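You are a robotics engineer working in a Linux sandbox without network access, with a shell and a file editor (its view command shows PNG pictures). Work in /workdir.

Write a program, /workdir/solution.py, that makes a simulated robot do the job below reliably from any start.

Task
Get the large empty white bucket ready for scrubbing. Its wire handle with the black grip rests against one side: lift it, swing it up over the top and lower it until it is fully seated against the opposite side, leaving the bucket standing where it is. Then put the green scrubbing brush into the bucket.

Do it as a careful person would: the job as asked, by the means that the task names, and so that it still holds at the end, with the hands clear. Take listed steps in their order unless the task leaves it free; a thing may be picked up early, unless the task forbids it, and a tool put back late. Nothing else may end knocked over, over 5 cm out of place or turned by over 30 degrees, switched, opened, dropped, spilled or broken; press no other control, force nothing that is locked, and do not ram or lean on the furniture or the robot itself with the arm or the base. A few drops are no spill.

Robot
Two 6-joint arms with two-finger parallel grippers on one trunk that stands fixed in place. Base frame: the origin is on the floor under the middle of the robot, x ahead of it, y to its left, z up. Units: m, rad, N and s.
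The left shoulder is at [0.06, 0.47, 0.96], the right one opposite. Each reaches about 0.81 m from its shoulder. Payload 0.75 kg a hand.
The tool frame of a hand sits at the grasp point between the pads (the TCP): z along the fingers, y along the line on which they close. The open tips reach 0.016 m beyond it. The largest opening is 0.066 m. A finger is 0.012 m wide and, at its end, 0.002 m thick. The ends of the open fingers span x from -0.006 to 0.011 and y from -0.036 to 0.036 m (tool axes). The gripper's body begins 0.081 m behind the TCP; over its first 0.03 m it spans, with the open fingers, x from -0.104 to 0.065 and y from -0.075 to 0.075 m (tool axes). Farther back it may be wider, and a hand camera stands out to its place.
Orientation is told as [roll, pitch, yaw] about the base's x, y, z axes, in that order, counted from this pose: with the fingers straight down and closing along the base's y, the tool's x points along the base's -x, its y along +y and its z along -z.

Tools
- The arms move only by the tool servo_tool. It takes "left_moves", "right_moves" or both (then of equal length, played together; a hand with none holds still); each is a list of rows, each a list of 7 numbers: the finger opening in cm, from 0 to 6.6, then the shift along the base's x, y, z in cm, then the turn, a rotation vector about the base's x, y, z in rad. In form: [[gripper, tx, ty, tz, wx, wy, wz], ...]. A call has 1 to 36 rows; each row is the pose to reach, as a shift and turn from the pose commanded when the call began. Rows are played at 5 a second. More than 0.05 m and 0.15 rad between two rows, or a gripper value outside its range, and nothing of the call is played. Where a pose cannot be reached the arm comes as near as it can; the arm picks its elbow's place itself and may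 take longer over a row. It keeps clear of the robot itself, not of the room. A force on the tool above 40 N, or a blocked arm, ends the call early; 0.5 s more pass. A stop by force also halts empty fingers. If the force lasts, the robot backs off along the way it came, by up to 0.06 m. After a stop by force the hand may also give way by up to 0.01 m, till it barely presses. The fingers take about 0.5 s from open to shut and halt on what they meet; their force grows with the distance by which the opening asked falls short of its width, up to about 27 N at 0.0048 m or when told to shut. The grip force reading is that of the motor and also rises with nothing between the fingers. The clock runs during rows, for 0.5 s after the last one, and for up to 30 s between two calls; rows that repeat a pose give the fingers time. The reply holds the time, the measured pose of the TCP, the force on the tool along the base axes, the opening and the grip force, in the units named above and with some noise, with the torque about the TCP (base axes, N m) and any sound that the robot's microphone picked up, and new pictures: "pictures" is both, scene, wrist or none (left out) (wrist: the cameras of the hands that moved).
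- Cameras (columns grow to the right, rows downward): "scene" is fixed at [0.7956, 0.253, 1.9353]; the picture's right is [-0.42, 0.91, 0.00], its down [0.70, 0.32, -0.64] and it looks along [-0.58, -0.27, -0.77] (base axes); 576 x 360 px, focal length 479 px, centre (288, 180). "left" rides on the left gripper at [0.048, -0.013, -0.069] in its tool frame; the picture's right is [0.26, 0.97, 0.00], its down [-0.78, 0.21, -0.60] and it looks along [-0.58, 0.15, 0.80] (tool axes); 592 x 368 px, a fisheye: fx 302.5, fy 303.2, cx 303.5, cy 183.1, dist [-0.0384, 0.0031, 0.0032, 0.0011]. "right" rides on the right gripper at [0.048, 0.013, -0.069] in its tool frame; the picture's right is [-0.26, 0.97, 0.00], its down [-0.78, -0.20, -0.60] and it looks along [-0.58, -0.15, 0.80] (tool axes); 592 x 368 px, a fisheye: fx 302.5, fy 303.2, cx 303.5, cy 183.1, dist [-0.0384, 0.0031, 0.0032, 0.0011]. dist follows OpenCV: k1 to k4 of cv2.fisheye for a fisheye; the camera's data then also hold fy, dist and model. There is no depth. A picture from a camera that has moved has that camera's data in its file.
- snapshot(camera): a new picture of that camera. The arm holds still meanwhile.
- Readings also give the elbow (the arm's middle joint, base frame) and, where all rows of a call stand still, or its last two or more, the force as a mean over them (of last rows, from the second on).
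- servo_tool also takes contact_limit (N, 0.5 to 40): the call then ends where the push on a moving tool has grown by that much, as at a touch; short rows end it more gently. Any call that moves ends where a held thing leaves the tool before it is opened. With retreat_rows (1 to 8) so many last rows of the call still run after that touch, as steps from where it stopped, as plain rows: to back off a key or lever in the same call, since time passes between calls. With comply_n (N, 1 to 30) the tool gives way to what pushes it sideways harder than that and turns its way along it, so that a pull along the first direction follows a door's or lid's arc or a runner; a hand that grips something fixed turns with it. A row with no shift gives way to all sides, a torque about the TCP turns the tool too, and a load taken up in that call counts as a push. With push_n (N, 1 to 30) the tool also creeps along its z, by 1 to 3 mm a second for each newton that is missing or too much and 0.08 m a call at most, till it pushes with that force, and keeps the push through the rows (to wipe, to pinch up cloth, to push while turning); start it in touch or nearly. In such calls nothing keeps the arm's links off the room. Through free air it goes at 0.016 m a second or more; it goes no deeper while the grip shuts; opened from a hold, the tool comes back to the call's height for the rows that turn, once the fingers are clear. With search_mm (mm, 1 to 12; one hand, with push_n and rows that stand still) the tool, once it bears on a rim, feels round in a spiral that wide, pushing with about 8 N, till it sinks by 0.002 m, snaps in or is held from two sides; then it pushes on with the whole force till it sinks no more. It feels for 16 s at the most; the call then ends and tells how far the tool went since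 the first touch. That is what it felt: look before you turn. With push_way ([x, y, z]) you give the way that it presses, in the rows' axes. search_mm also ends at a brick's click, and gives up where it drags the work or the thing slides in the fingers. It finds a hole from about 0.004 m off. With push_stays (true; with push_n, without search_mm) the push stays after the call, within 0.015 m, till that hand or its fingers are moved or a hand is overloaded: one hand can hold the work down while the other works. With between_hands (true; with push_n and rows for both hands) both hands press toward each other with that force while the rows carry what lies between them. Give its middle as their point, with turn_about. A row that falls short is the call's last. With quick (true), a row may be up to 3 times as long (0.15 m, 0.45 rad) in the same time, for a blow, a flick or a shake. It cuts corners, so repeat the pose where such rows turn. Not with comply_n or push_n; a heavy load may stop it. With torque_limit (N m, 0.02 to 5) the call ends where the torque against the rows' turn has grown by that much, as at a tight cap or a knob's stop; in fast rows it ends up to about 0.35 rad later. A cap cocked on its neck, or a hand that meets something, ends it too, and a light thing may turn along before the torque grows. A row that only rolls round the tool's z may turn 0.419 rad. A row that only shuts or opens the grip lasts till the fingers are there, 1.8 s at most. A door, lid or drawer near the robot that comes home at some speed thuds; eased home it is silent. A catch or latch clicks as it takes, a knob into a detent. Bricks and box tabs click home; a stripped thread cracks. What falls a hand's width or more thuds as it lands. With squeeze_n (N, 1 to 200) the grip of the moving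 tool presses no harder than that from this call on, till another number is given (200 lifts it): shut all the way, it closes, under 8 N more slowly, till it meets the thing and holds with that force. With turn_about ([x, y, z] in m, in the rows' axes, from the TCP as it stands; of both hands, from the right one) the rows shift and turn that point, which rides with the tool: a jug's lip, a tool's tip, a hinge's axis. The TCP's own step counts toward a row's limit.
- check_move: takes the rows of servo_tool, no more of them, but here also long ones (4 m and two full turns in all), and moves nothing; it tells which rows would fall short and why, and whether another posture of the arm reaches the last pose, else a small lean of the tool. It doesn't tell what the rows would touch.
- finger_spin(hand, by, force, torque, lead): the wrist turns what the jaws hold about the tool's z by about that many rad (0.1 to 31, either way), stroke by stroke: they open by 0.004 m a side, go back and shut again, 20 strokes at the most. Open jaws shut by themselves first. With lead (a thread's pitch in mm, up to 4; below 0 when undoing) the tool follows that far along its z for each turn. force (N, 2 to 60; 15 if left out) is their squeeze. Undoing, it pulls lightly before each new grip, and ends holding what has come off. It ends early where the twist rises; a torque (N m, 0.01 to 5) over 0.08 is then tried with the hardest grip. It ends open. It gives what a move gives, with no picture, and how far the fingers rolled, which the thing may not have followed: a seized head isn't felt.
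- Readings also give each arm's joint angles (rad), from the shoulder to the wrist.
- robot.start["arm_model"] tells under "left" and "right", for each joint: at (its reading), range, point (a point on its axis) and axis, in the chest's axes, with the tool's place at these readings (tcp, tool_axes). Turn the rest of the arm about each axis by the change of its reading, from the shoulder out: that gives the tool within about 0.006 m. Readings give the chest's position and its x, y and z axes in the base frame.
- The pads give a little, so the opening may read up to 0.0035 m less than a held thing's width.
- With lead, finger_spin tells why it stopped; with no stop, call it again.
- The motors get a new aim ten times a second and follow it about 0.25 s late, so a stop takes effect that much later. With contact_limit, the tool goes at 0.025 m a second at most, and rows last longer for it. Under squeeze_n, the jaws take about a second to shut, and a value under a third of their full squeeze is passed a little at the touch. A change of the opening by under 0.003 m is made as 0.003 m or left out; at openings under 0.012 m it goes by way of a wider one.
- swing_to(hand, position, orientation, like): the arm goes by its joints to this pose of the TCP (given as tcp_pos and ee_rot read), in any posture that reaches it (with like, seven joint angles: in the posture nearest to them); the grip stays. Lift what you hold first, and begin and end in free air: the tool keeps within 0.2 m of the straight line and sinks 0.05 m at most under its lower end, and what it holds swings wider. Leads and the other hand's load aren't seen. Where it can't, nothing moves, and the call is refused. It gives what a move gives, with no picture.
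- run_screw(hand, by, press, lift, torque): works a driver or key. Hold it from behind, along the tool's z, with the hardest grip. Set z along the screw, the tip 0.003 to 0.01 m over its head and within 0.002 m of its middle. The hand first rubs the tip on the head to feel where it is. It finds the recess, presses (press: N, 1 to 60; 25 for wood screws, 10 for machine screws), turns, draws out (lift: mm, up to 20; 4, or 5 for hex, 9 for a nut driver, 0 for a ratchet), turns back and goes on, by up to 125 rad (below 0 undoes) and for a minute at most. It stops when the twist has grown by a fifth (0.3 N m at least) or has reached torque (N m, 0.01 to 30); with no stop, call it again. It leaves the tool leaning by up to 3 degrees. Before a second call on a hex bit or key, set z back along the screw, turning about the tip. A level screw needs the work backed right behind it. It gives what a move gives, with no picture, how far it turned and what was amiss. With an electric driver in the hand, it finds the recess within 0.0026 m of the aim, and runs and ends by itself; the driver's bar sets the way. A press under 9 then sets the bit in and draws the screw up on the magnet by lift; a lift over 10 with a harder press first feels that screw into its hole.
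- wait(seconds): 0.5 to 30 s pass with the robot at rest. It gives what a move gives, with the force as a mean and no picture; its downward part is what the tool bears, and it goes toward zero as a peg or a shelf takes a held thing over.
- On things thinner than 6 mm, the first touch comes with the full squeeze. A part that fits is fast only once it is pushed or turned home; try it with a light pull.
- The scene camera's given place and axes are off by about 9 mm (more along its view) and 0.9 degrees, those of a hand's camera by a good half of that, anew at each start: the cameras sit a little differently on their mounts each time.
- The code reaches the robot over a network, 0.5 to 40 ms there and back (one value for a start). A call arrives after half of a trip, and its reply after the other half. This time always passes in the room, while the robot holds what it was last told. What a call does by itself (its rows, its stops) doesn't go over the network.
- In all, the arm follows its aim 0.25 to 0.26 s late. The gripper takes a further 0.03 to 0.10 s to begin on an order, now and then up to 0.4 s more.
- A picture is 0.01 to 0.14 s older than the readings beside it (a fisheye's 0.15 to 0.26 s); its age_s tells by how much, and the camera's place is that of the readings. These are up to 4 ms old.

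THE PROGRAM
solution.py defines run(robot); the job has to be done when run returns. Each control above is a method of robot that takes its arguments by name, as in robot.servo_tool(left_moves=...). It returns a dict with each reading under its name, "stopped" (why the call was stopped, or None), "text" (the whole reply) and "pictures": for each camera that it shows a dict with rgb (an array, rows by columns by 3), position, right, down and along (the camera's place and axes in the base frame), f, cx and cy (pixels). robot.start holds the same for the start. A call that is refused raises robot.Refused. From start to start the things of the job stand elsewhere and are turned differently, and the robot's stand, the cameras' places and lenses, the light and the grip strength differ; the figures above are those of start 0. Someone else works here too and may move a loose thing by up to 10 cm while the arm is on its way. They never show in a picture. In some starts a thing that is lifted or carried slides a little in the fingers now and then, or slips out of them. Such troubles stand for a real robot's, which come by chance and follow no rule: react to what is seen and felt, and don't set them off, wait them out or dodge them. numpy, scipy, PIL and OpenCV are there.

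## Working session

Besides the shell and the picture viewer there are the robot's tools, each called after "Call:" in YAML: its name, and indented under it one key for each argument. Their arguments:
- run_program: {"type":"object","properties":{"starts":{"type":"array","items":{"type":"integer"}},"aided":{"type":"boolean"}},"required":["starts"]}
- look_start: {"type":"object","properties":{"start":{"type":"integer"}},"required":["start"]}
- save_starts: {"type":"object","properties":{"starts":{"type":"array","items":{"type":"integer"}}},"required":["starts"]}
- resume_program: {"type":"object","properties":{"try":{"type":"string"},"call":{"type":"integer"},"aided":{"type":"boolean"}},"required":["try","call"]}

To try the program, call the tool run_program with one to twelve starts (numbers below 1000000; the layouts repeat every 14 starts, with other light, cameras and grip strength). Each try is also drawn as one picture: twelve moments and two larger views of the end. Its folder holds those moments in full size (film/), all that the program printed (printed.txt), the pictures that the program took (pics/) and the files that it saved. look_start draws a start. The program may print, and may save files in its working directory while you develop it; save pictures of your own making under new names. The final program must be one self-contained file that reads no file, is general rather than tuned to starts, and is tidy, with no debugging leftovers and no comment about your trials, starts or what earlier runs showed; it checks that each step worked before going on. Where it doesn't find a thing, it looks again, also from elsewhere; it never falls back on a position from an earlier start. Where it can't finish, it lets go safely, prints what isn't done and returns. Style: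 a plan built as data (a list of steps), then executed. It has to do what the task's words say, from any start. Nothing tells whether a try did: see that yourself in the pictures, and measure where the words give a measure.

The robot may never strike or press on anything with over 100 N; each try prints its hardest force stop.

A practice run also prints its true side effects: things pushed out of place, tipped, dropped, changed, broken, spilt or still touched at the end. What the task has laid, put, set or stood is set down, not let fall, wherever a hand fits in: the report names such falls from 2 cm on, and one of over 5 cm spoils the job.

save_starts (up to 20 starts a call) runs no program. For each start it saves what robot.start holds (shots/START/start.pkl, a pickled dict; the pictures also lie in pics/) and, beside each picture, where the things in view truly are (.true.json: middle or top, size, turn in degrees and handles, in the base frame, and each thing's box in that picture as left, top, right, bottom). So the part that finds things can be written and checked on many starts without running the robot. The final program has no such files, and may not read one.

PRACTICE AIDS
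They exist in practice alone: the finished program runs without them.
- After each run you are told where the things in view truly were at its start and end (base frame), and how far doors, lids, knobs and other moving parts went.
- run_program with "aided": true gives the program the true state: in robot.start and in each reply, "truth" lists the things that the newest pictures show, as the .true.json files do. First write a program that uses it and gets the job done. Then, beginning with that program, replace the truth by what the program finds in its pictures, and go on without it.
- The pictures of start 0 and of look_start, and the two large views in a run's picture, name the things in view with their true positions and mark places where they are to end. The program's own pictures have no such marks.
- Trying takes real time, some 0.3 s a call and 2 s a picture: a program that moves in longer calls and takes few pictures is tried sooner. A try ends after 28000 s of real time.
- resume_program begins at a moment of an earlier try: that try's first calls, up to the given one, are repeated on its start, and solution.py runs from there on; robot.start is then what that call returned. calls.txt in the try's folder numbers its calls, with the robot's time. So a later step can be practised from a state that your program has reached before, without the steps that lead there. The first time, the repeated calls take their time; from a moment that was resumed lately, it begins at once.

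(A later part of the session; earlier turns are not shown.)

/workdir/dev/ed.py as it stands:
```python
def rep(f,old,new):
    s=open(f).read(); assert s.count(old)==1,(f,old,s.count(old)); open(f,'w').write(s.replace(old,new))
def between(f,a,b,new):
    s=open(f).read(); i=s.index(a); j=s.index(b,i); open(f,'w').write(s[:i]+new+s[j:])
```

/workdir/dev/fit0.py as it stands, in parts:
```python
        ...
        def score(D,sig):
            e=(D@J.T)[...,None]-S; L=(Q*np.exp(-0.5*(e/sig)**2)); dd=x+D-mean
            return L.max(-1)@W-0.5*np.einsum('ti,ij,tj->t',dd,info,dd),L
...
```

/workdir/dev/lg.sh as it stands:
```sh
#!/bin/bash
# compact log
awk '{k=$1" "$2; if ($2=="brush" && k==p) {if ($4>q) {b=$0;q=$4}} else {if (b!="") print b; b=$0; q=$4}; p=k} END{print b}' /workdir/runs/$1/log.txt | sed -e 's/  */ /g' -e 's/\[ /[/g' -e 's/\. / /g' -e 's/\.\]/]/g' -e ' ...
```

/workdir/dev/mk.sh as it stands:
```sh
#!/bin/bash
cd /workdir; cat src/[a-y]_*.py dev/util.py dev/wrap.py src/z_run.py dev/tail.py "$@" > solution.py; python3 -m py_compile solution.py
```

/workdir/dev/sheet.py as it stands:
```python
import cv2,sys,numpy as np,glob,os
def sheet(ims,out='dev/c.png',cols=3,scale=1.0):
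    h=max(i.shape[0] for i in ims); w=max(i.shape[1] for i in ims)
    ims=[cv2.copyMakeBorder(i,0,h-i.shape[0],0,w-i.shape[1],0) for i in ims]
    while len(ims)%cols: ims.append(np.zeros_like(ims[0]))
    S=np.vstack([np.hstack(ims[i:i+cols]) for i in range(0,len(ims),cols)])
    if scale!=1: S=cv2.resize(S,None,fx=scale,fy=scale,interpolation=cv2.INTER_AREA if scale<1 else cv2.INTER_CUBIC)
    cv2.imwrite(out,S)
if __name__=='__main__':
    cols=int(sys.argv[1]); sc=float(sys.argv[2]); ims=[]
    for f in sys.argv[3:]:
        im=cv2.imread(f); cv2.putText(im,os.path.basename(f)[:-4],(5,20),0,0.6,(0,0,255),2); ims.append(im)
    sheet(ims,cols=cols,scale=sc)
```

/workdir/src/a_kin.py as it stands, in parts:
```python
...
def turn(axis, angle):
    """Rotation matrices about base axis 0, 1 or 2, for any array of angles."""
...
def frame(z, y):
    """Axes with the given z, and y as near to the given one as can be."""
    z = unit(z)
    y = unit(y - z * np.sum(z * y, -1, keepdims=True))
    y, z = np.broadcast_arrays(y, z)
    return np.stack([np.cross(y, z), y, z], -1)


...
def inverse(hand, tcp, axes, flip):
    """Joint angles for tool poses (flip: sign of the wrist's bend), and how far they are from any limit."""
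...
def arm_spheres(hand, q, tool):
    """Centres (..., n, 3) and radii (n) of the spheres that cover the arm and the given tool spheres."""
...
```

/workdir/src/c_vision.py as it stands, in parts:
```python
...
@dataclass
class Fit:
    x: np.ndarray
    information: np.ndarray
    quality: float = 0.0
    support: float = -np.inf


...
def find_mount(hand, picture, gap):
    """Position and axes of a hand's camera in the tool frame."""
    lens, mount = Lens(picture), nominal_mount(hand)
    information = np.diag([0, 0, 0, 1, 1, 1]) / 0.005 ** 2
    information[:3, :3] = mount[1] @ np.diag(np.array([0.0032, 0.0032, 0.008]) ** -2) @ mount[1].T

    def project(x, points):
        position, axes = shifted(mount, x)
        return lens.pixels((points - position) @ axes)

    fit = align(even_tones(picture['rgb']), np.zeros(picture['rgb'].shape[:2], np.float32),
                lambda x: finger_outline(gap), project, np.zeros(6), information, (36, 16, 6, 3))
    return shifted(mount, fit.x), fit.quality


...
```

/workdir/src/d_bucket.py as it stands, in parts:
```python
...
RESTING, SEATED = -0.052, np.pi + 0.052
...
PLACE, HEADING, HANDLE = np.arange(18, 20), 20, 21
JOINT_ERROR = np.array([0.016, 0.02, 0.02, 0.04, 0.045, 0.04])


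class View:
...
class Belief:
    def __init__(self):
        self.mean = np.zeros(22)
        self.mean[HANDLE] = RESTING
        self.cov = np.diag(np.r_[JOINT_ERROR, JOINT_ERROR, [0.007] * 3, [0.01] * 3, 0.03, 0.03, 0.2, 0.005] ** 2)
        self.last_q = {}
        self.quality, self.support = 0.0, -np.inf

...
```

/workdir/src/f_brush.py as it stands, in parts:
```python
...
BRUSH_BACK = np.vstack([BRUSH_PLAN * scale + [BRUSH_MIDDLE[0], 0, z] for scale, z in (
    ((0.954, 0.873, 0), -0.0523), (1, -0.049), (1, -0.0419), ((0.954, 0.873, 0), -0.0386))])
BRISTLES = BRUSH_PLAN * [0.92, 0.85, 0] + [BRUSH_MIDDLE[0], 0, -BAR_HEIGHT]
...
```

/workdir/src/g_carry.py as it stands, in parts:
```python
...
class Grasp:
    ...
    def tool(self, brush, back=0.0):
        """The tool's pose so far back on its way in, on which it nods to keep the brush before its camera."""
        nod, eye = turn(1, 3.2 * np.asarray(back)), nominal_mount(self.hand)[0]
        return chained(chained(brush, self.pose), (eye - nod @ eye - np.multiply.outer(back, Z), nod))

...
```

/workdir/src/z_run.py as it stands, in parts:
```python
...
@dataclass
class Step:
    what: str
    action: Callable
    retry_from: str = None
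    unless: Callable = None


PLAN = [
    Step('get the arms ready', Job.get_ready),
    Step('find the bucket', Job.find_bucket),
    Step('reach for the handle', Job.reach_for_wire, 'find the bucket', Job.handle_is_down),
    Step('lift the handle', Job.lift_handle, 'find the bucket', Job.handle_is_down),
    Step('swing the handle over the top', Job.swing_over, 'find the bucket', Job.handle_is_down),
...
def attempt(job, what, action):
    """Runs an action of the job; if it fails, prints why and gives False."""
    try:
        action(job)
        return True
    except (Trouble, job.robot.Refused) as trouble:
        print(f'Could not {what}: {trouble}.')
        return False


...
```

Call:
run_program:
  starts: [121,104,118,119,132,135,139,128,131,134,137,138]

```text
start 121: the program ran to its end; ended at 263 s after 170 calls; force stops 0; side effects: none; picture: runs/033_start121/film.png
truly, at the start (base frame, m): bucket handle middle [0.442, 0.078, 1.098], turned to 93.0 degrees (shut 93.0, open -93.0); scrubbing brush middle [0.494, 0.234, 0.902], turned -69.0 degrees; bucket middle [0.49, -0.046, 0.992], turned -159.0 degrees; wooden spoon middle [0.55, 0.58, 0.868], turned 88.0 degrees
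truly, at the end (base frame, m): bucket handle middle [0.534, -0.172, 1.098], turned to -93.0 degrees (shut 93.0, open -93.0); scrubbing brush middle [0.471, -0.053, 0.906], turned 39.0 degrees; bucket middle [0.488, -0.047, 0.992], turned -160.0 degrees; wooden spoon middle [0.55, 0.58, 0.868], turned 88.0 degrees
truly, parts that move: bucket handle turns from 93 (shut) to -93 (open) degrees: 93 at the start, -93 to 93 on the way, -93 at the end; bench burner spark button slides from 0 (shut) to 6 (open) mm: -0 at the start, -0 to -0 on the way, -0 at the end; bench burner knob turns from 0 (shut) to 160 (open) degrees: 0 at the start, 0 to 0 on the way, 0 at the end
   swing right 1 1 0.6 0.8 0.0 [0.91, 0.86]
   swing right 1 1 0.7 0.6 0.0 [0.91, 0.86]
   take l end-1 t58 cam-out
   !! servo_tool stopped in row 6 (left hand): the held thing left the tool; the commanded pose is now the measured one []
Could not pick up the brush: the left arm was stopped.
   take l end+1 t0 cam-in
   take r end-1 t58 cam-out
Done: the handle is seated on the other side and the brush is in the bucket.

start 104: the program ran to its end; ended at 248 s after 152 calls; force stops 0; side effects: none; picture: runs/033_start104/film.png
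truly, at the start (base frame, m): bucket handle middle [0.309, -0.046, 1.098], turned to 93.0 degrees (shut 93.0, open -93.0); scrubbing brush middle [0.38, 0.24, 0.902], turned 156.0 degrees; bucket middle [0.438, -0.015, 0.992], turned -77.0 degrees; wooden spoon middle [0.469, 0.63, 0.868], turned 88.0 degrees; bench burner knob middle [0.632, 0.428, 0.923], turned to 0.0 degrees (shut 0.0, open 160.0); bench burner spark button middle [0.634, 0.32, 0.923], slid to -0.0 (shut 0.0, open 0.006)
truly, at the end (base frame, m): bucket handle middle [0.564, 0.019, 1.098], turned to -93.0 degrees (shut 93.0, open -93.0); scrubbing brush middle [0.429, -0.014, 0.906], turned 53.0 degrees; bucket middle [0.434, -0.011, 0.992], turned -77.0 degrees; bench burner knob middle [0.632, 0.428, 0.923], turned to 0.0 degrees (shut 0.0, open 160.0); bench burner spark button middle [0.634, 0.32, 0.923], slid to -0.0 (shut 0.0, open 0.006)
truly, parts that move: bucket handle turns from 93 (shut) to -93 (open) degrees: 93 at the start, -93 to 93 on the way, -93 at the end; bench burner knob turns from 0 (shut) to 160 (open) degrees: 0 at the start, 0 to 0 on the way, 0 at the end; bench burner spark button slides from 0 (shut) to 6 (open) mm: -0 at the start, -0 to -0 on the way, -0 at the end
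   swing left -1 1 0.7 0.0 0.6 [0.88, 0.72]
   swing left -1 1 0.7 0.0 0.6 [0.88, 0.72]
Could not see the handle seated: the bucket is not where it was.
   take l end+1 t30 cam-in
   take r end-1 t45 cam-out
Done: the handle is seated on the other side and the brush is in the bucket.

start 118: the program ran to its end; ended at 241 s after 131 calls; force stops 0; side effects: none; picture: runs/033_start118/film.png
truly, at the start (base frame, m): bucket handle middle [0.309, -0.046, 1.098], turned to 93.0 degrees (shut 93.0, open -93.0); scrubbing brush middle [0.38, 0.24, 0.902], turned 156.0 degrees; bucket middle [0.438, -0.015, 0.992], turned -77.0 degrees; wooden spoon middle [0.469, 0.63, 0.868], turned 88.0 degrees; bench burner knob middle [0.632, 0.428, 0.923], turned to 0.0 degrees (shut 0.0, open 160.0); bench burner spark button middle [0.634, 0.32, 0.923], slid to -0.0 (shut 0.0, open 0.006)
truly, at the end (base frame, m): bucket handle middle [0.567, 0.018, 1.098], turned to -93.0 degrees (shut 93.0, open -93.0); scrubbing brush middle [0.438, -0.011, 0.906], turned -53.0 degrees; bucket middle [0.438, -0.013, 0.992], turned -76.0 degrees; wooden spoon middle [0.469, 0.63, 0.868], turned 88.0 degrees; bench burner knob middle [0.632, 0.428, 0.923], turned to 0.0 degrees (shut 0.0, open 160.0); bench burner spark button middle [0.634, 0.32, 0.923], slid to -0.0 (shut 0.0, open 0.006)
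truly, parts that move: bucket handle turns from 93 (shut) to -93 (open) degrees: 93 at the start, -93 to 93 on the way, -93 at the end; bench burner knob turns from 0 (shut) to 160 (open) degrees: 0 at the start, 0 to 0 on the way, 0 at the end; bench burner spark button slides from 0 (shut) to 6 (open) mm: -0 at the start, -0 to -0 on the way, -0 at the end
   swing left -1 1 0.7 0.0 0.6 [0.91, 0.75]
   swing left -1 1 0.7 0.0 0.6 [0.91, 0.75]
   take l end+1 t30 cam-in
Could not pick up the brush: the brush is not where it was.
   take l end+1 t15 cam-in
   !! servo_tool None ["left hand out of reach, approached as far as the arm can: row 1 (row 1: the arm can't take that pose from this posture; short 
Done: the handle is seated on the other side and the brush is in the bucket.

start 119: the program ran to its end; ended at 234 s after 142 calls; force stops 0; side effects: none; picture: runs/033_start119/film.png
truly, at the start (base frame, m): bucket handle middle [0.379, 0.036, 1.098], turned to 93.0 degrees (shut 93.0, open -93.0); scrubbing brush middle [0.368, 0.398, 0.902], turned -157.0 degrees; bucket middle [0.445, -0.079, 0.992], turned -150.0 degrees; wooden spoon middle [0.516, 0.58, 0.868], turned 88.0 degrees; bench burner knob middle [0.632, 0.378, 0.923], turned to 0.0 degrees (shut 0.0, open 160.0)
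truly, at the end (base frame, m): bucket handle middle [0.51, -0.195, 1.098], turned to -93.0 degrees (shut 93.0, open -93.0); scrubbing brush middle [0.448, -0.075, 0.906], turned 45.0 degrees; bucket middle [0.444, -0.08, 0.992], turned -150.0 degrees; wooden spoon middle [0.516, 0.58, 0.868], turned 88.0 degrees; bench burner knob middle [0.632, 0.378, 0.923], turned to 0.0 degrees (shut 0.0, open 160.0)
truly, parts that move: bucket handle turns from 93 (shut) to -93 (open) degrees: 93 at the start, -93 to 93 on the way, -93 at the end; bench burner knob turns from 0 (shut) to 160 (open) degrees: 0 at the start, 0 to 0 on the way, 0 at the end; bench burner spark button slides from 0 (shut) to 6 (open) mm: -0 at the start, -0 to -0 on the way, -0 at the end
   swing right 1 1 0.6 0.3 0.0 [0.89, 0.77]
   swing right 1 1 0.6 0.3 0.0 [0.89, 0.77]
   take l end+1 t45 cam-in
   take r end-1 t30 cam-out
Done: the handle is seated on the other side and the brush is in the bucket.

start 132: the program ran to its end; ended at 238 s after 143 calls; force stops 0; side effects: none; picture: runs/033_start132/film.png
truly, at the start (base frame, m): bucket handle middle [0.309, -0.046, 1.098], turned to 93.0 degrees (shut 93.0, open -93.0); scrubbing brush middle [0.38, 0.24, 0.902], turned 156.0 degrees; bucket middle [0.438, -0.015, 0.992], turned -77.0 degrees; wooden spoon middle [0.469, 0.63, 0.868], turned 88.0 degrees; bench burner knob middle [0.632, 0.428, 0.923], turned to 0.0 degrees (shut 0.0, open 160.0); bench burner spark button middle [0.634, 0.32, 0.923], slid to -0.0 (shut 0.0, open 0.006)
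truly, at the end (base frame, m): bucket handle middle [0.564, 0.019, 1.098], turned to -93.0 degrees (shut 93.0, open -93.0); scrubbing brush middle [0.437, -0.002, 0.906], turned 52.0 degrees; bucket middle [0.434, -0.011, 0.992], turned -77.0 degrees; wooden spoon middle [0.469, 0.63, 0.868], turned 88.0 degrees; bench burner knob middle [0.632, 0.428, 0.923], turned to 0.0 degrees (shut 0.0, open 160.0)
truly, parts that move: bucket handle turns from 93 (shut) to -93 (open) degrees: 93 at the start, -93 to 93 on the way, -93 at the end; bench burner knob turns from 0 (shut) to 160 (open) degrees: 0 at the start, 0 to 0 on the way, 0 at the end; bench burner spark button slides from 0 (shut) to 6 (open) mm: -0 at the start, -0 to -0 on the way, -0 at the end
   swing left -1 1 0.7 0.0 0.6 [0.89, 0.85]
   swing left -1 1 0.7 0.0 0.6 [0.89, 0.85]
   take l end+1 t15 cam-in
   take r end-1 t45 cam-out
Done: the handle is seated on the other side and the brush is in the bucket.

start 135: the program ran to its end; ended at 213 s after 136 calls; force stops 0; side effects: none; picture: runs/033_start135/film.png
truly, at the start (base frame, m): bucket handle middle [0.442, 0.078, 1.098], turned to 93.0 degrees (shut 93.0, open -93.0); scrubbing brush middle [0.494, 0.234, 0.902], turned -69.0 degrees; bucket middle [0.49, -0.046, 0.992], turned -159.0 degrees; wooden spoon middle [0.55, 0.58, 0.868], turned 88.0 degrees
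truly, at the end (base frame, m): bucket handle middle [0.537, -0.17, 1.098], turned to -93.0 degrees (shut 93.0, open -93.0); scrubbing brush middle [0.486, -0.054, 0.906], turned 47.0 degrees; bucket middle [0.489, -0.046, 0.992], turned -159.0 degrees; wooden spoon middle [0.55, 0.58, 0.868], turned 88.0 degrees
truly, parts that move: bucket handle turns from 93 (shut) to -93 (open) degrees: 93 at the start, -93 to 93 on the way, -93 at the end; bench burner spark button slides from 0 (shut) to 6 (open) mm: -0 at the start, -0 to -0 on the way, -0 at the end; bench burner knob turns from 0 (shut) to 160 (open) degrees: 0 at the start, 0 to 0 on the way, 0 at the end
   swing right 1 1 0.7 0.6 0.0 [0.93, 0.7]
   swing right 1 1 0.7 0.6 0.0 [0.93, 0.71]
   take l end+1 t0 cam-in
   take r end-1 t58 cam-out
Done: the handle is seated on the other side and the brush is in the bucket.

start 139: the program ran to its end; ended at 220 s after 128 calls; force stops 0; side effects: none; picture: runs/033_start139/film.png
truly, at the start (base frame, m): scrubbing brush middle [0.41, 0.336, 0.902], turned 101.0 degrees; bucket middle [0.46, 0.01, 0.992], turned -27.0 degrees; wooden spoon middle [0.545, 0.589, 0.868], turned 88.0 degrees; bench burner knob middle [0.632, 0.428, 0.923], turned to 0.0 degrees (shut 0.0, open 160.0)
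truly, at the end (base frame, m): bucket handle middle [0.514, 0.128, 1.098], turned to -93.0 degrees (shut 93.0, open -93.0); scrubbing brush middle [0.466, 0.011, 0.906], turned -51.0 degrees; bucket middle [0.456, 0.009, 0.992], turned -26.0 degrees; wooden spoon middle [0.545, 0.589, 0.868], turned 88.0 degrees; bench burner knob middle [0.632, 0.428, 0.923], turned to 0.0 degrees (shut 0.0, open 160.0); bench burner spark button middle [0.634, 0.32, 0.923], slid to -0.0 (shut 0.0, open 0.006)
truly, parts that move: bench burner knob turns from 0 (shut) to 160 (open) degrees: 0 at the start, 0 to 0 on the way, 0 at the end; bucket handle turns from 93 (shut) to -93 (open) degrees: 93 at the start, -93 to 93 on the way, -93 at the end; bench burner spark button slides from 0 (shut) to 6 (open) mm: -0 at the start, -0 to -0 on the way, -0 at the end
   swing left -1 1 0.8 0.3 0.0 [0.89, 0.69]
   swing left -1 1 0.7 0.45 0.0 [0.89, 0.69]
   take l end+1 t15 cam-in
Could not pick up the brush: the brush is not where it was.
   take l end-1 t45 cam-out
Done: the handle is seated on the other side and the brush is in the bucket.

start 128: the program ran to its end; ended at 185 s after 112 calls; force stops 0; side effects: none; picture: runs/033_start128/film.png
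truly, at the start (base frame, m): bucket handle middle [0.245, 0.069, 1.098], turned to 93.0 degrees (shut 93.0, open -93.0); scrubbing brush middle [0.336, 0.31, 0.902], turned 152.0 degrees; bucket middle [0.372, 0.032, 0.992], turned -106.0 degrees; wooden spoon middle [0.472, 0.53, 0.868], turned 88.0 degrees; bench burner knob middle [0.632, 0.328, 0.923], turned to 0.0 degrees (shut 0.0, open 160.0)
truly, at the end (base frame, m): bucket handle middle [0.5, -0.005, 1.098], turned to -93.0 degrees (shut 93.0, open -93.0); scrubbing brush middle [0.361, 0.046, 0.906], turned 122.0 degrees; bucket middle [0.372, 0.032, 0.992], turned -106.0 degrees; wooden spoon middle [0.472, 0.53, 0.868], turned 88.0 degrees; bench burner knob middle [0.632, 0.328, 0.923], turned to 0.0 degrees (shut 0.0, open 160.0)
truly, parts that move: bucket handle turns from 93 (shut) to -93 (open) degrees: 93 at the start, -93 to 93 on the way, -93 at the end; bench burner knob turns from 0 (shut) to 160 (open) degrees: 0 at the start, 0 to 0 on the way, 0 at the end; bench burner spark button slides from 0 (shut) to 6 (open) mm: -0 at the start, -0 to -0 on the way, -0 at the end
   swing right 1 1 0.7 0.0 0.15 [0.9, 0.66]
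   swing right 1 1 0.6 0.0 0.45 [0.9, 0.66]
   take l end-1 t0 cam-in
Done: the handle is seated on the other side and the brush is in the bucket.

start 131: the program ran to its end; ended at 220 s after 138 calls; force stops 0; side effects: none; picture: runs/033_start131/film.png
truly, at the start (base frame, m): bucket handle middle [0.32, -0.02, 1.098], turned to 93.0 degrees (shut 93.0, open -93.0); scrubbing brush middle [0.431, 0.307, 0.902], turned 177.0 degrees; bucket middle [0.437, -0.084, 0.992], turned -119.0 degrees; wooden spoon middle [0.545, 0.539, 0.868], turned 88.0 degrees; bench burner knob middle [0.632, 0.378, 0.923], turned to 0.0 degrees (shut 0.0, open 160.0)
truly, at the end (base frame, m): bucket handle middle [0.554, -0.148, 1.098], turned to -93.0 degrees (shut 93.0, open -93.0); scrubbing brush middle [0.44, -0.077, 0.906], turned 47.0 degrees; bucket middle [0.437, -0.084, 0.992], turned -118.0 degrees; wooden spoon middle [0.545, 0.539, 0.868], turned 88.0 degrees
truly, parts that move: bucket handle turns from 93 (shut) to -93 (open) degrees: 93 at the start, -93 to 93 on the way, -93 at the end; bench burner knob turns from 0 (shut) to 160 (open) degrees: 0 at the start, 0 to 0 on the way, 0 at the end; bench burner spark button slides from 0 (shut) to 6 (open) mm: -0 at the start, -0 to -0 on the way, -0 at the end
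   swing right 1 1 0.5 0.0 0.3 [0.86, 0.85]
   swing right 1 1 0.5 0.0 0.3 [0.86, 0.85]
   take l end+1 t58 cam-in
   take r end-1 t15 cam-out
Done: the handle is seated on the other side and the brush is in the bucket.

start 134: the program ran to its end; ended at 223 s after 142 calls; force stops 0; side effects: none; picture: runs/033_start134/film.png
truly, at the start (base frame, m): scrubbing brush middle [0.442, 0.282, 0.902], turned -19.0 degrees; bucket middle [0.442, -0.084, 0.992], turned -144.0 degrees; wooden spoon middle [0.49, 0.53, 0.868], turned 88.0 degrees
truly, at the end (base frame, m): bucket handle middle [0.515, -0.19, 1.098], turned to -93.0 degrees (shut 93.0, open -93.0); scrubbing brush middle [0.436, -0.082, 0.906], turned -135.0 degrees; bucket middle [0.436, -0.084, 0.992], turned -143.0 degrees; wooden spoon middle [0.49, 0.53, 0.868], turned 88.0 degrees
truly, parts that move: bucket handle turns from 93 (shut) to -93 (open) degrees: 93 at the start, -93 to 93 on the way, -93 at the end; bench burner knob turns from 0 (shut) to 160 (open) degrees: 0 at the start, 0 to 0 on the way, 0 at the end; bench burner spark button slides from 0 (shut) to 6 (open) mm: -0 at the start, -0 to -0 on the way, -0 at the end
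   swing right 1 1 0.5 0.3 0.0 [0.89, 0.85]
   swing right 1 1 0.5 0.3 0.0 [0.89, 0.85]
   take l end-1 t58 cam-in
   take r end+1 t30 cam-out
Done: the handle is seated on the other side and the brush is in the bucket.

start 137: the program ran to its end; ended at 223 s after 135 calls; force stops 0; side effects: none; picture: runs/033_start137/film.png
truly, at the start (base frame, m): bucket handle middle [0.251, -0.107, 1.098], turned to 93.0 degrees (shut 93.0, open -93.0); scrubbing brush middle [0.473, 0.309, 0.902], turned -29.0 degrees; bucket middle [0.381, -0.079, 0.992], turned -78.0 degrees; wooden spoon middle [0.505, 0.58, 0.868], turned 88.0 degrees; bench burner knob middle [0.632, 0.378, 0.923], turned to 0.0 degrees (shut 0.0, open 160.0)
truly, at the end (base frame, m): bucket handle middle [0.508, -0.053, 1.098], turned to -93.0 degrees (shut 93.0, open -93.0); scrubbing brush middle [0.366, -0.097, 0.906], turned 55.0 degrees; bucket middle [0.379, -0.081, 0.992], turned -78.0 degrees; wooden spoon middle [0.505, 0.58, 0.868], turned 88.0 degrees; bench burner knob middle [0.632, 0.378, 0.923], turned to 0.0 degrees (shut 0.0, open 160.0)
truly, parts that move: bucket handle turns from 93 (shut) to -93 (open) degrees: 93 at the start, -93 to 93 on the way, -93 at the end; bench burner knob turns from 0 (shut) to 160 (open) degrees: 0 at the start, 0 to 0 on the way, 0 at the end; bench burner spark button slides from 0 (shut) to 6 (open) mm: -0 at the start, -0 to -0 on the way, -0 at the end
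   swing left -1 1 0.7 0.0 0.45 [0.86, 0.63]
   swing left -1 1 0.7 0.0 0.45 [0.86, 0.63]
   take l end-1 t58 cam-in
   take r end+1 t15 cam-in
Done: the handle is seated on the other side and the brush is in the bucket.

start 138: the program ran to its end; ended at 224 s after 138 calls; force stops 0; side effects: none; picture: runs/033_start138/film.png
truly, at the start (base frame, m): bucket handle middle [0.373, -0.015, 1.098], turned to 93.0 degrees (shut 93.0, open -93.0); scrubbing brush middle [0.341, 0.161, 0.902], turned 168.0 degrees; bucket middle [0.479, -0.095, 0.992], turned -127.0 degrees; wooden spoon middle [0.542, 0.53, 0.868], turned 88.0 degrees
truly, at the end (base frame, m): bucket handle middle [0.585, -0.175, 1.098], turned to -93.0 degrees (shut 93.0, open -93.0); scrubbing brush middle [0.487, -0.091, 0.906], turned 40.0 degrees; bucket middle [0.479, -0.096, 0.992], turned -127.0 degrees; wooden spoon middle [0.542, 0.53, 0.868], turned 88.0 degrees
truly, parts that move: bucket handle turns from 93 (shut) to -93 (open) degrees: 93 at the start, -93 to 93 on the way, -93 at the end; bench burner spark button slides from 0 (shut) to 6 (open) mm: -0 at the start, -0 to -0 on the way, -0 at the end; bench burner knob turns from 0 (shut) to 160 (open) degrees: 0 at the start, 0 to 0 on the way, 0 at the end
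   swing right 1 1 0.5 0.0 0.3 [0.92, 0.86]
   swing right 1 1 0.6 0.0 0.15 [0.92, 0.86]
   take l end+1 t45 cam-in
   take r end-1 t30 cam-out
Done: the handle is seated on the other side and the brush is in the bucket.
```

```bash
cd /workdir; dev/lg.sh 033_start104 | grep -v held | sed -n 1,32p; echo; dev/lg.sh 033_start118 | grep -v held | awk '/find the brush/{p=1} p' | cut -c1-260; grep '!!' runs/033_start118/log.txt; ls runs/033_start104/fit*
```

```text
== get the arms ready None
== find the bucket 1.6
 orient q 0.64 lead 39
 1 found q 0.64 r [-2 -15 -11 19 2 32] > r 318.1 z 455.3 psi -0.05 [0.443 -0.025] 193 
== reach for the handle 7.8
 swing left -1 1 0.7 0.0 0.6 [0.88, 0.72]
 2 look q 0.55 l [-5 -2 -18 -3 43 -16] r 301.5 z 447.2 > r 299.0 z 449.1 psi -0.05 [0.437 -0.009] 195 
 swing left -1 1 0.7 0.0 0.6 [0.88, 0.72]
 3 look q 0.53 l [9 4 3 -31 37 -4] r 206.8 z 296.4 > r 203.2 z 279.8 psi -0.05 [0.437 -0.012] 195 
== lift the handle 28.0
 4 look q 0.57 l [10 1 4 -27 29 -5] r 150.8 z 291.3 > r 151.0 z 293.6 psi -0.05 [0.437 -0.012] 194 
 5 look q 0.61 l [7 0 0 -31 38 -0] r 133.9 z 284.9 > r 134.8 z 286.8 psi 0.44 [0.438 -0.011] 194 
== swing the handle over the top 48.1
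 6 look q 0.60 l [15 1 -1 -24 13 -6] r 134.3 z 330.7 > r 134.5 z 335.2 psi 1.06 [0.439 -0.012] 194 
 7 look q 0.58 l [19 -5 -4 -29 13 -2] r 134.7 z 342.0 > r 140.8 z 347.9 psi 1.89 [0.439 -0.013] 194 
 8 look q 0.56 l [19 -6 -2 -32 10 5] r 136.1 z 317.6 > r 136.4 z 317.4 psi 2.36 [0.44 -0.013] 193 
 9 look q 0.53 l [20 -6 -2 -28 11 5] r 136.4 z 286.8 > r 137.6 z 288.0 psi 2.71 [0.441 -0.014] 192 
== lower the handle till it is seated 67.7
10 look q 0.55 l [22 -12 2 -25 11 -5] r 142.8 z 272.5 > r 144.1 z 274.1 psi 2.89 [0.44 -0.013] 193 
11 look q 0.56 l [22 -7 1 -31 7 1] r 144.2 z 258.3 > r 144.2 z 256.9 psi 3.04 [0.439 -0.013] 193 
12 look q 0.62 l [21 -4 3 -36 2 5] r 185.6 z 254.0 > r 185.9 z 253.7 psi 3.20 [0.438 -0.013] 193 
== see the handle seated 84.4
13 look q 0.55 l [21 -1 4 -33 12 8] r 303.6 z 450.4 > r 301.5 z 447.7 psi 3.19 [0.437 -0.011] 193 
14 UNSEEN q 0.55 r [12 -3 -18 21 -9 33] > r 297.7 z 445.9 psi 3.19 [0.437 -0.011] 193 
Could not see the handle seated: the bucket is not where it was.
== back off 96.8
== find the bucket 98.9
 recover q 0.60 lead 24 psi 3.19
16 found q 0.60 r [12 -6 -22 22 1 34] > r 308.0 z 450.5 psi 3.19 [0.433 -0.011] 193 
== see the handle seated 103.0
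17 look q 0.50 r [3 -3 -38 23 -6 65] r 296.8 z 446.6 > r 301.8 z 452.2 psi 3.19 [0.433 -0.008] 196 
18 look q 0.57 l [21 -1 -2 -32 17 6] r 299.2 z 446.8 > r 304.2 z 449.5 psi 3.19 [0.437 -0.011] 194 

== find the brush 99.9
16 locate ('q 0.73', ([0.374, 0.237, 0.899]), ([0., 1., 156])) 
== pick up the brush 107.9
 take l end+1 t30 cam-in
17 brush q 0.72 l d [-2 -1 1] [-0 -1 0] at [0.376 0.238 0.901] [-0 -1 156] gap 0.0656 
18 brush q 0.05 l d [4 6 1] [1 0 -1] at [0.37 0.233 0.902] [1 -1 155] gap 0.0656 
Could not pick up the brush: the brush is not where it was.
== back off 134.3
== find the brush 135.9
20 locate ('q 0.71', ([0.317, 0.218, 0.899]), ([-0., 1., 157])) 
== pick up the brush 148.7
 take l end+1 t15 cam-in
21 brush q 0.70 l d [-1 -2 1] [-0 -1 0] at [0.319 0.219 0.9 ] [-0 0 157] gap 0.0656 
22 brush q 0.70 l d [-1 0 1] [-0 -1 -0] at [0.32 0.218 0.901] [-1 -0 157] gap 0.0656 
23 brush q 0.65 l d [-1 0 0] [-0 -0 0] at [0.32 0.218 0.902] [-1 -1 157] gap 0.0556 
== get the brush into the better hand 184.1
== bring the brush over the bucket 184.1
26 look q 0.86 l [5 -14 6 -35 30 11] r 181.9 z 400.2 > r 184.8 z 401.6 psi 3.20 [0.431 -0.018] 193 
== set the brush down in the bucket 197.2
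27 look q 0.85 l [-1 -9 4 -21 26 -12] r 76.7 z 306.7 > r 73.6 z 304.2 psi 3.20 [0.431 -0.018] 193 
 !! servo_tool None ["left hand out of reach, approached as far as the arm can: row 1 (row 1: the arm can't take that pose from this posture; short by 0.0 m and 0.052 rad)"]
== see the brush in the bucket 228.4
== take the hands clear 236.5
Done: the handle is seated on the other side and the brush is in the bucket.
   !! servo_tool None ["left hand out of reach, approached as far as the arm can: row 1 (row 1: the arm can't take that pose from this posture; short by 0.0 m and 0.052 rad)"]
runs/033_start104/fit01.jpg
runs/033_start104/fit02.jpg
runs/033_start104/fit03.jpg
runs/033_start104/fit04.jpg
runs/033_start104/fit05.jpg
runs/033_start104/fit06.jpg
runs/033_start104/fit07.jpg
runs/033_start104/fit08.jpg
runs/033_start104/fit09.jpg
runs/033_start104/fit10.jpg
runs/033_start104/fit11.jpg
runs/033_start104/fit12.jpg
runs/033_start104/fit13.jpg
runs/033_start104/fit14.jpg
runs/033_start104/fit16.jpg
runs/033_start104/fit17.jpg
runs/033_start104/fit18.jpg
runs/033_start104/fit20.jpg
runs/033_start104/fit21.jpg
runs/033_start104/fit22.jpg
runs/033_start104/fit23.jpg
runs/033_start104/fit24.jpg
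runs/033_start104/fit25.jpg
runs/033_start104/fit26.jpg
runs/033_start104/fit27.jpg
runs/033_start104/fit28.jpg
runs/033_start104/fit29.jpg
runs/033_start104/fit30.jpg
runs/033_start104/fit31.jpg
runs/033_start104/fit32.jpg
runs/033_start104/fit33.jpg
runs/033_start104/fit34.jpg
runs/033_start104/fit35.jpg
```

```bash
cd /workdir; python3 dev/sheet.py 3 0.7 runs/033_start104/fit1[34].jpg runs/033_start104/fit1[67].jpg runs/033_start118/fit2[789].jpg; dev/lg.sh 033_start118 | tail -22; tail -20 runs/033_start118/calls.txt
```

```text
25 held q 0.35 l d [3 3 1] [3 -6 -4] at [0.367 0.073 1.248] [3 -15 -57] gap 0.0226 
26 look q 0.86 l [5 -14 6 -35 30 11] r 181.9 z 400.2 > r 184.8 z 401.6 psi 3.20 [0.431 -0.018] 193 
== set the brush down in the bucket 197.2
27 look q 0.85 l [-1 -9 4 -21 26 -12] r 76.7 z 306.7 > r 73.6 z 304.2 psi 3.20 [0.431 -0.018] 193 
28 held q 0.57 l d [0 -1 3] [2 4 2] at [0.412 0.013 1.145] [0 -49 -52] gap 0.0226 
28 held q 0.50 l d [7 3 1] [-4 19 2] at [0.419 0.003 1.147] [-6 -51 -52] gap 0.0226 
28 held q 0.33 l d [-0 0 -2] [2 -4 1] at [0.409 0.018 1.144] [1 -39 -53] gap 0.0226 
28 held q 0.54 l d [6 4 3] [-8 36 2] at [0.422 -0 1.145] [-9 -51 -52] gap 0.0226 
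28 held q 0.37 l d [1 2 0] [3 -2 -1] at [0.403 0.028 1.146] [2 -21 -54] gap 0.0226 
28 held q 0.20 l d [3 -5 -5] [2 5 7] at [0.429 -0.015 1.17 ] [-151 -80 99] gap 0.0226 
28 held q 0.29 l d [-5 5 2] [1 3 -1] at [0.393 0.046 1.151] [-1 1 -54] gap 0.0226 
29 held q 0.59 l d [0 0 -0] [-0 -4 -1] at [0.422 -0.003 0.941] [0 -36 -54] gap 0.0226 
29 held q 0.57 l d [3 -0 8] [-0 15 -1] at [0.423 -0.004 0.941] [0 -35 -54] gap 0.0226 
29 held q 0.46 l d [1 -1 -1] [3 -12 -1] at [0.419 0.002 0.944] [3 -28 -54] gap 0.0226 
29 held q 0.37 l d [-2 1 1] [-6 15 1] at [0.43 -0.016 0.935] [-7 -52 -51] gap 0.0226 
29 held q 0.37 l d [5 -1 0] [5 -7 -3] at [0.415 0.009 0.948] [5 -5 -56] gap 0.0226 
29 held q 0.23 l d [-1 2 6] [-8 0 5] at [0.435 -0.022 0.952] [-48 -82 -12] gap 0.0226 
29 held q 0.35 l d [1 2 0] [4 -4 -3] at [0.409 0.021 0.954] [2 15 -56] gap 0.0226 
 !! servo_tool None ["left hand out of reach, approached as far as the arm can: row 1 (row 1: the arm can't take that pose from this posture; short by 0.0 m and 0.052 rad)"]
== see the brush in the bucket 228.4
== take the hands clear 236.5
Done: the handle is seated on the other side and the brush is in the bucket.
112 202.6 s snapshot
113 203.8 s wait
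114 203.8 s snapshot
115 205.2 s servo_tool
116 212.3 s servo_tool
117 213.1 s servo_tool
118 213.8 s servo_tool
119 214.5 s servo_tool
120 215.5 s wait
121 215.5 s snapshot
122 216.8 s servo_tool
123 218.6 s servo_tool
124 226.3 s servo_tool
125 227.1 s servo_tool
126 228.4 s servo_tool
127 234.7 s servo_tool
128 235.5 s servo_tool
129 236.5 s wait
130 236.5 s snapshot
131 241.1 s servo_tool
```

View /workdir/dev/c.png

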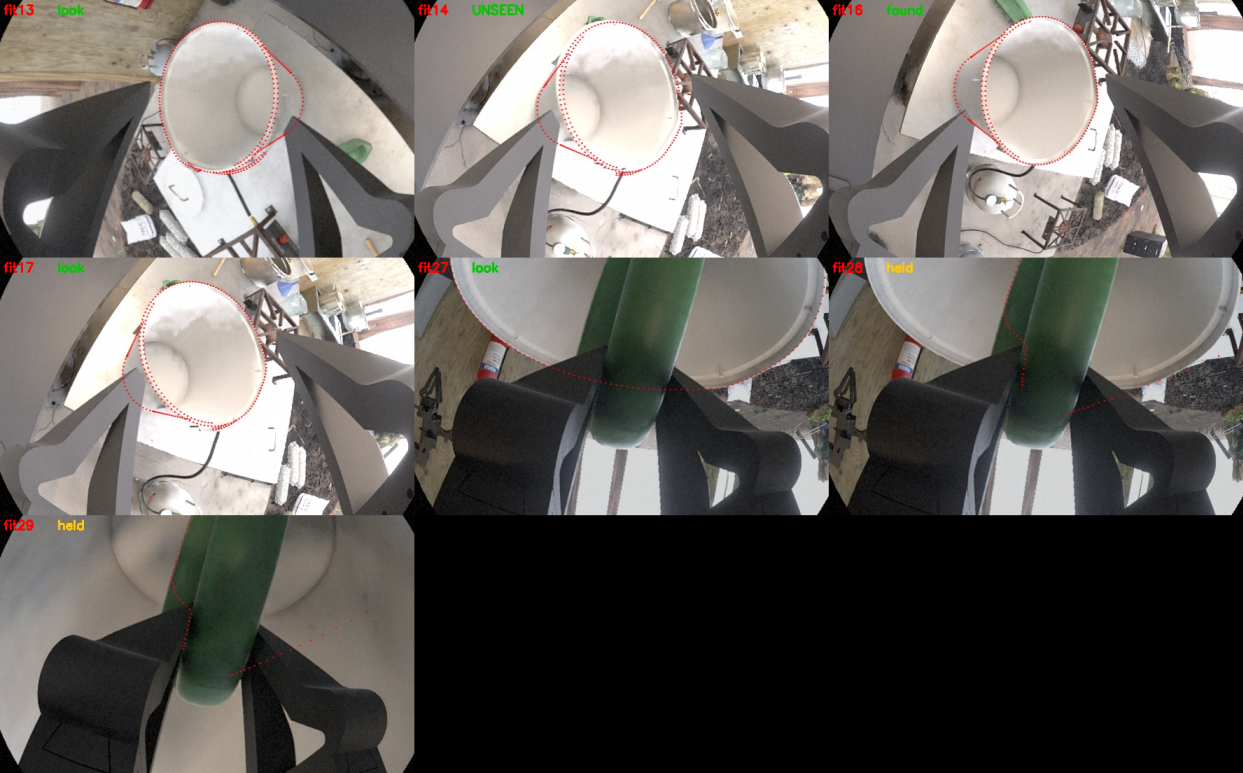

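```bash
cd /workdir; cat src/*.py > /tmp/all.py; awk 'length>120{print FILENAME": "FNR": "$0}' src/*.py; python3 -m pyflakes /tmp/all.py 2>&1 | head; python3 - <<'EOF'
import re,ast,collections
s=open('/tmp/all.py').read(); t=ast.parse(s)
names=collections.Counter(re.findall(r'[A-Za-z_]\w*',s))
for n in ast.walk(t):
    if isinstance(n,(ast.FunctionDef,ast.ClassDef)) and names[n.name]<2: print('def',n.name)
    if isinstance(n,ast.Name) and isinstance(n.ctx,ast.Store) and names[n.id]<2: print('var',n.id,n.lineno)
    if isinstance(n,ast.arg) and names[n.arg]<2: print('arg',n.arg)
for f in ast.walk(t):
    if isinstance(f,ast.FunctionDef):
        st={n.id for n in ast.walk(f) if isinstance(n,ast.Name) and isinstance(n.ctx,ast.Store)}|{a.arg for a in f.args.args}
        ld={n.id for n in ast.walk(f) if isinstance(n,ast.Name) and isinstance(n.ctx,ast.Load)}
        if st-ld-{'_','self'}: print(f.name,st-ld)
EOF
grep -n "options" src/b_motion.py; grep -n "best\b" src/b_motion.py src/c_vision.py
```

```text
src/f_brush.py: 23:         bend = [(section + 0.0195 * Z) @ turn(1, end * a).T + [end * 0.0395, 0, -0.0195] for a in np.radians([0, 30, 60, 90])]
src/f_brush.py: 30: BRUSH_CORNERS = np.vstack([BRISTLES, BRUSH_BACK[24:36], list(itertools.product((-0.06, 0.06), (-0.012, 0.012), [0.004]))])
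src/g_carry.py: 115:     yaw, roll, pitch = np.array(list(itertools.product(np.arange(16) * np.pi / 8, np.arange(-4, 5) * 0.4, (-0.4, 0, 0.4)))).T
src/g_carry.py: 125:     first, second = (arm_spheres(grasp.hand, inverse(grasp.hand, *grasp.tool((places[i], axes[j])), 1)[0], np.zeros((0, 4)))[0]
python3.13: No module named pyflakes
126:    def _play(self, aims, gaps, **options):
133:            self.reading = self.robot.servo_tool(**{self.hand + '_moves': rows.tolist()}, **options)
140:    def follow(self, path, step=0.01, gaps=None, **options):
160:        if not self._play(np.clip(aims[:, :6], JOINT_LOW + 0.005, JOINT_HIGH - 0.005), aims[:, 6], **options):
192:    def trace(self, tcp, axes, step=0.01, gaps=None, **options):
197:        if not self.follow(path, step, gaps, **options):
210:    def grip(self, gap, **options):
211:        self._play(np.array([self.aim] * 3), np.full(3, gap), **options)
src/b_motion.py:61:    best, shortest = None, np.inf
src/b_motion.py:70:            best, shortest = path, length
src/b_motion.py:71:        if best is not None and rng.random() < 0.01:
src/b_motion.py:73:    return best
src/c_vision.py:45:    """Offsets and strengths of the best edges along each normal (polarity 1: brighter ahead, 0: either way)."""
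src/c_vision.py:55:    best = np.argsort(-peaks, 1)[:, :7]
src/c_vision.py:56:    peaks = np.take_along_axis(peaks, best, 1)
src/c_vision.py:57:    return np.take_along_axis(offsets, best, 1), np.clip((peaks - 0.006) / (peaks + 0.025), 0, 1)
src/c_vision.py:120:        best = score.argmax()
src/c_vision.py:121:        x = x + steps[best]
src/c_vision.py:122:    return Fit(x, hessian[best], match[best].max(-1) @ weight / weight.sum(), score[best] - 0.3 * weight.sum())
```

```bash
cd /workdir; cat > /tmp/e.py <<'EOF'
exec(open('dev/ed.py').read())
f='src/b_motion.py'
s=open(f).read().replace(', **options','');open(f,'w').write(s)
rep(f,"    best, shortest = None, np.inf","    found, shortest = None, np.inf")
rep(f,"            best, shortest = path, length\n        if best is not None and rng.random() < 0.01:\n            break\n    return best",
      "            found, shortest = path, length\n        if found is not None and rng.random() < 0.01:\n            break\n    return found")
f='src/c_vision.py'
rep(f,"    best = np.argsort(-peaks, 1)[:, :7]\n    peaks = np.take_along_axis(peaks, best, 1)\n    return np.take_along_axis(offsets, best, 1),",
      "    strongest = np.argsort(-peaks, 1)[:, :7]\n    peaks = np.take_along_axis(peaks, strongest, 1)\n    return np.take_along_axis(offsets, strongest, 1),")
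rep(f,"        best = score.argmax()\n        x = x + steps[best]\n    return Fit(x, hessian[best], match[best].max(-1) @ weight / weight.sum(), score[best] - 0.3 * weight.sum())",
      "        top = score.argmax()\n        x = x + steps[top]\n    return Fit(x, hessian[top], match[top].max(-1) @ weight / weight.sum(), score[top] - 0.3 * weight.sum())")
rep(f,"class Fit:\n","class Fit:\n    \"\"\"quality: the share of an outline that lies on edges; support: its evidence, for comparing guesses.\"\"\"\n")
rep(f,'    """Position and axes of a hand\'s camera in the tool frame."""','    """Position and axes of a hand\'s camera in the tool frame, and how well its picture shows them."""')
f='src/f_brush.py'
rep(f,"        bend = [(section + 0.0195 * Z) @ turn(1, end * a).T + [end * 0.0395, 0, -0.0195] for a in np.radians([0, 30, 60, 90])]",
      "        bend = [(section + 0.0195 * Z) @ turn(1, end * angle).T + [end * 0.0395, 0, -0.0195]\n                for angle in np.radians([0, 30, 60, 90])]")
rep(f,"BRUSH_CORNERS = np.vstack([BRISTLES, BRUSH_BACK[24:36], list(","BRUSH_CORNERS = np.vstack([BRISTLES, BRUSH_BACK[24:36],\n                           list(")
f='src/g_carry.py'
rep(f,"    yaw, roll, pitch = np.array(list(itertools.product(np.arange(16) * np.pi / 8, np.arange(-4, 5) * 0.4, (-0.4, 0, 0.4)))).T",
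      "    yaw, roll, pitch = np.array(list(itertools.product(np.arange(16) * np.pi / 8, np.arange(-4, 5) * 0.4,\n                                                       (-0.4, 0, 0.4)))).T")
rep(f,"    first, second = (arm_spheres(grasp.hand, inverse(grasp.hand, *grasp.tool((places[i], axes[j])), 1)[0], np.zeros((0, 4)))[0]\n                     for grasp in (giver, taker))",
      "    postures = {grasp.hand: inverse(grasp.hand, *grasp.tool((places[i], axes[j])), 1)[0] for grasp in (giver, taker)}\n    first, second = (arm_spheres(hand, q, np.zeros((0, 4)))[0] for hand, q in postures.items())")
f='src/d_bucket.py'
rep(f,"        self.mean[HANDLE] = RESTING\n","        self.mean[PLACE], self.mean[HANDLE] = BENCH_MIDDLE, RESTING\n")
rep(f,"JOINT_ERROR = np.array([0.016, 0.02, 0.02, 0.04, 0.045, 0.04])\n","JOINT_ERROR = np.array([0.016, 0.02, 0.02, 0.04, 0.045, 0.04])\nBENCH_MIDDLE = (0.45, 0.0)  # where the hands look for the bucket if the scene's picture doesn't show it\n")
rep('src/z_run.py',"except (Trouble, job.robot.Refused) as trouble:","except (Trouble, job.robot.Refused, np.linalg.LinAlgError) as trouble:")
rep('src/z_run.py',"class Step:\n","class Step:\n    \"\"\"An action that checks its own result; the step to go back to if it fails; and when it isn't needed.\"\"\"\n")
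s=open('src/a_kin.py').read()
open('src/a_kin.py','w').write('''"""Swings the bucket's wire handle over to its other side, then sets the scrubbing brush down in the bucket.

The bucket, its handle and the brush are found by laying their outlines on the edges in the cameras' pictures, which
also tells how the arms' readings err. One fingertip lifts the wire and bears it all the way round. The brush is taken
by its bar, passed to the other hand if that one reaches the bucket's floor better, and let go once it bears there.
The steps are listed in PLAN, at the end of this file.
"""
'''+s)
EOF
python3 /tmp/e.py; awk 'length>120{print FILENAME": "FNR": "$0}' src/*.py; dev/mk.sh; cp solution.py dev/sol_log.py; cat src/*.py > solution.py; python3 -m py_compile solution.py; wc -l solution.py; grep -n "print(\|open(\|pickle\|truth" solution.py; grep -n "#" solution.py | grep -v -- "-----" | cut -c1-170; OMP_NUM_THREADS=1 python3 dev/plan14.py 0 6 9
```

```text
1640 solution.py
1619:        print(f'Could not {what}: {trouble}.')
1637:            print('Not done: ' + '; '.join(names[index:]) + '.')
1640:    print('Done: the handle is seated on the other side and the brush is in the bucket.')
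20:# Geometry helpers
71:# The arms: kinematics and shape
136:# Obstacles and paths
209:# Driving an arm
347:# Cameras and the fitting of outlines
470:# The hand cameras, placed by the fingertips that they see
533:# The bucket, in its own frame: origin under its middle, x toward the side
534:# where the grip rests at first (the spout is opposite), y along the hinge
653:# What is known: one Gaussian over the errors of the joints and the scene
654:# camera, the bucket's place and turn, and the handle's angle
659:BENCH_MIDDLE = (0.45, 0.0)  # where the hands look for the bucket if the scene's picture doesn't show it
770:        tries[-1].support -= 20 * np.sin(angle)  # a raised wire is easily mistaken for the rim
777:# Swinging the handle: the wire lies on one finger while the hand rolls with it
781:AFAR, BESIDE, UNDER = (-0.06, 0.055), (0.008, 0.016), (0.008, 0.0)  # fingertip below the wire, and out from it
853:# The brush, in its own frame: origin in the middle of its bar, x toward its
854:# nose, z away from its bristles. A pose is a pair of a position and axes.
863:RESTING_WAYS = ((0.0, BAR_HEIGHT, 0.06), (1.75, 0.02, 0.25), (-1.75, 0.02, 0.25))  # roll, bar's height, roll's spread
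987:# Getting the brush to the bucket's floor. A grasp is the tool's pose in the
988:# brush's frame; the hand that picks it up may have to pass it to the other.
990:BUCKET_FLOOR = TABLE - 0.002  # a little under the true floor, so that the brush surely bears on it
1164:# The job
1227:            fits[-1].support -= 12  # it takes clear evidence to believe that the bucket was shoved
1229:            fit.support += 12 * np.sin(fit.mean[HANDLE])  # a raised wire is close to the lens, and blurred
1583:# The plan, and carrying it out
0 pick l end-1 t58 cam-in 0.8 direct inf pass 3.8 ('r end+1 t15 cam-out', '1.2 apart 0.016', array([0.39, 0.1 , 1.  ]), array([  46.,   23., -113.])) 6.0s
6 pick l end+1 t30 cam-in 0.3 direct 7.1 pass 6.3 ('r end-1 t45 cam-out', '3.6 apart 0.027', array([0.435, 0.   , 1.24 ]), array([-46.,   0.,  90.])) 9.7s
9 pick l end-1 t58 cam-out 0.3 direct inf pass 7.9 ('r end+1 t15 cam-in', '5.5 apart 0.028', array([0.345, 0.15 , 1.   ]), array([  46.,   23., -113.])) 5.8s
```

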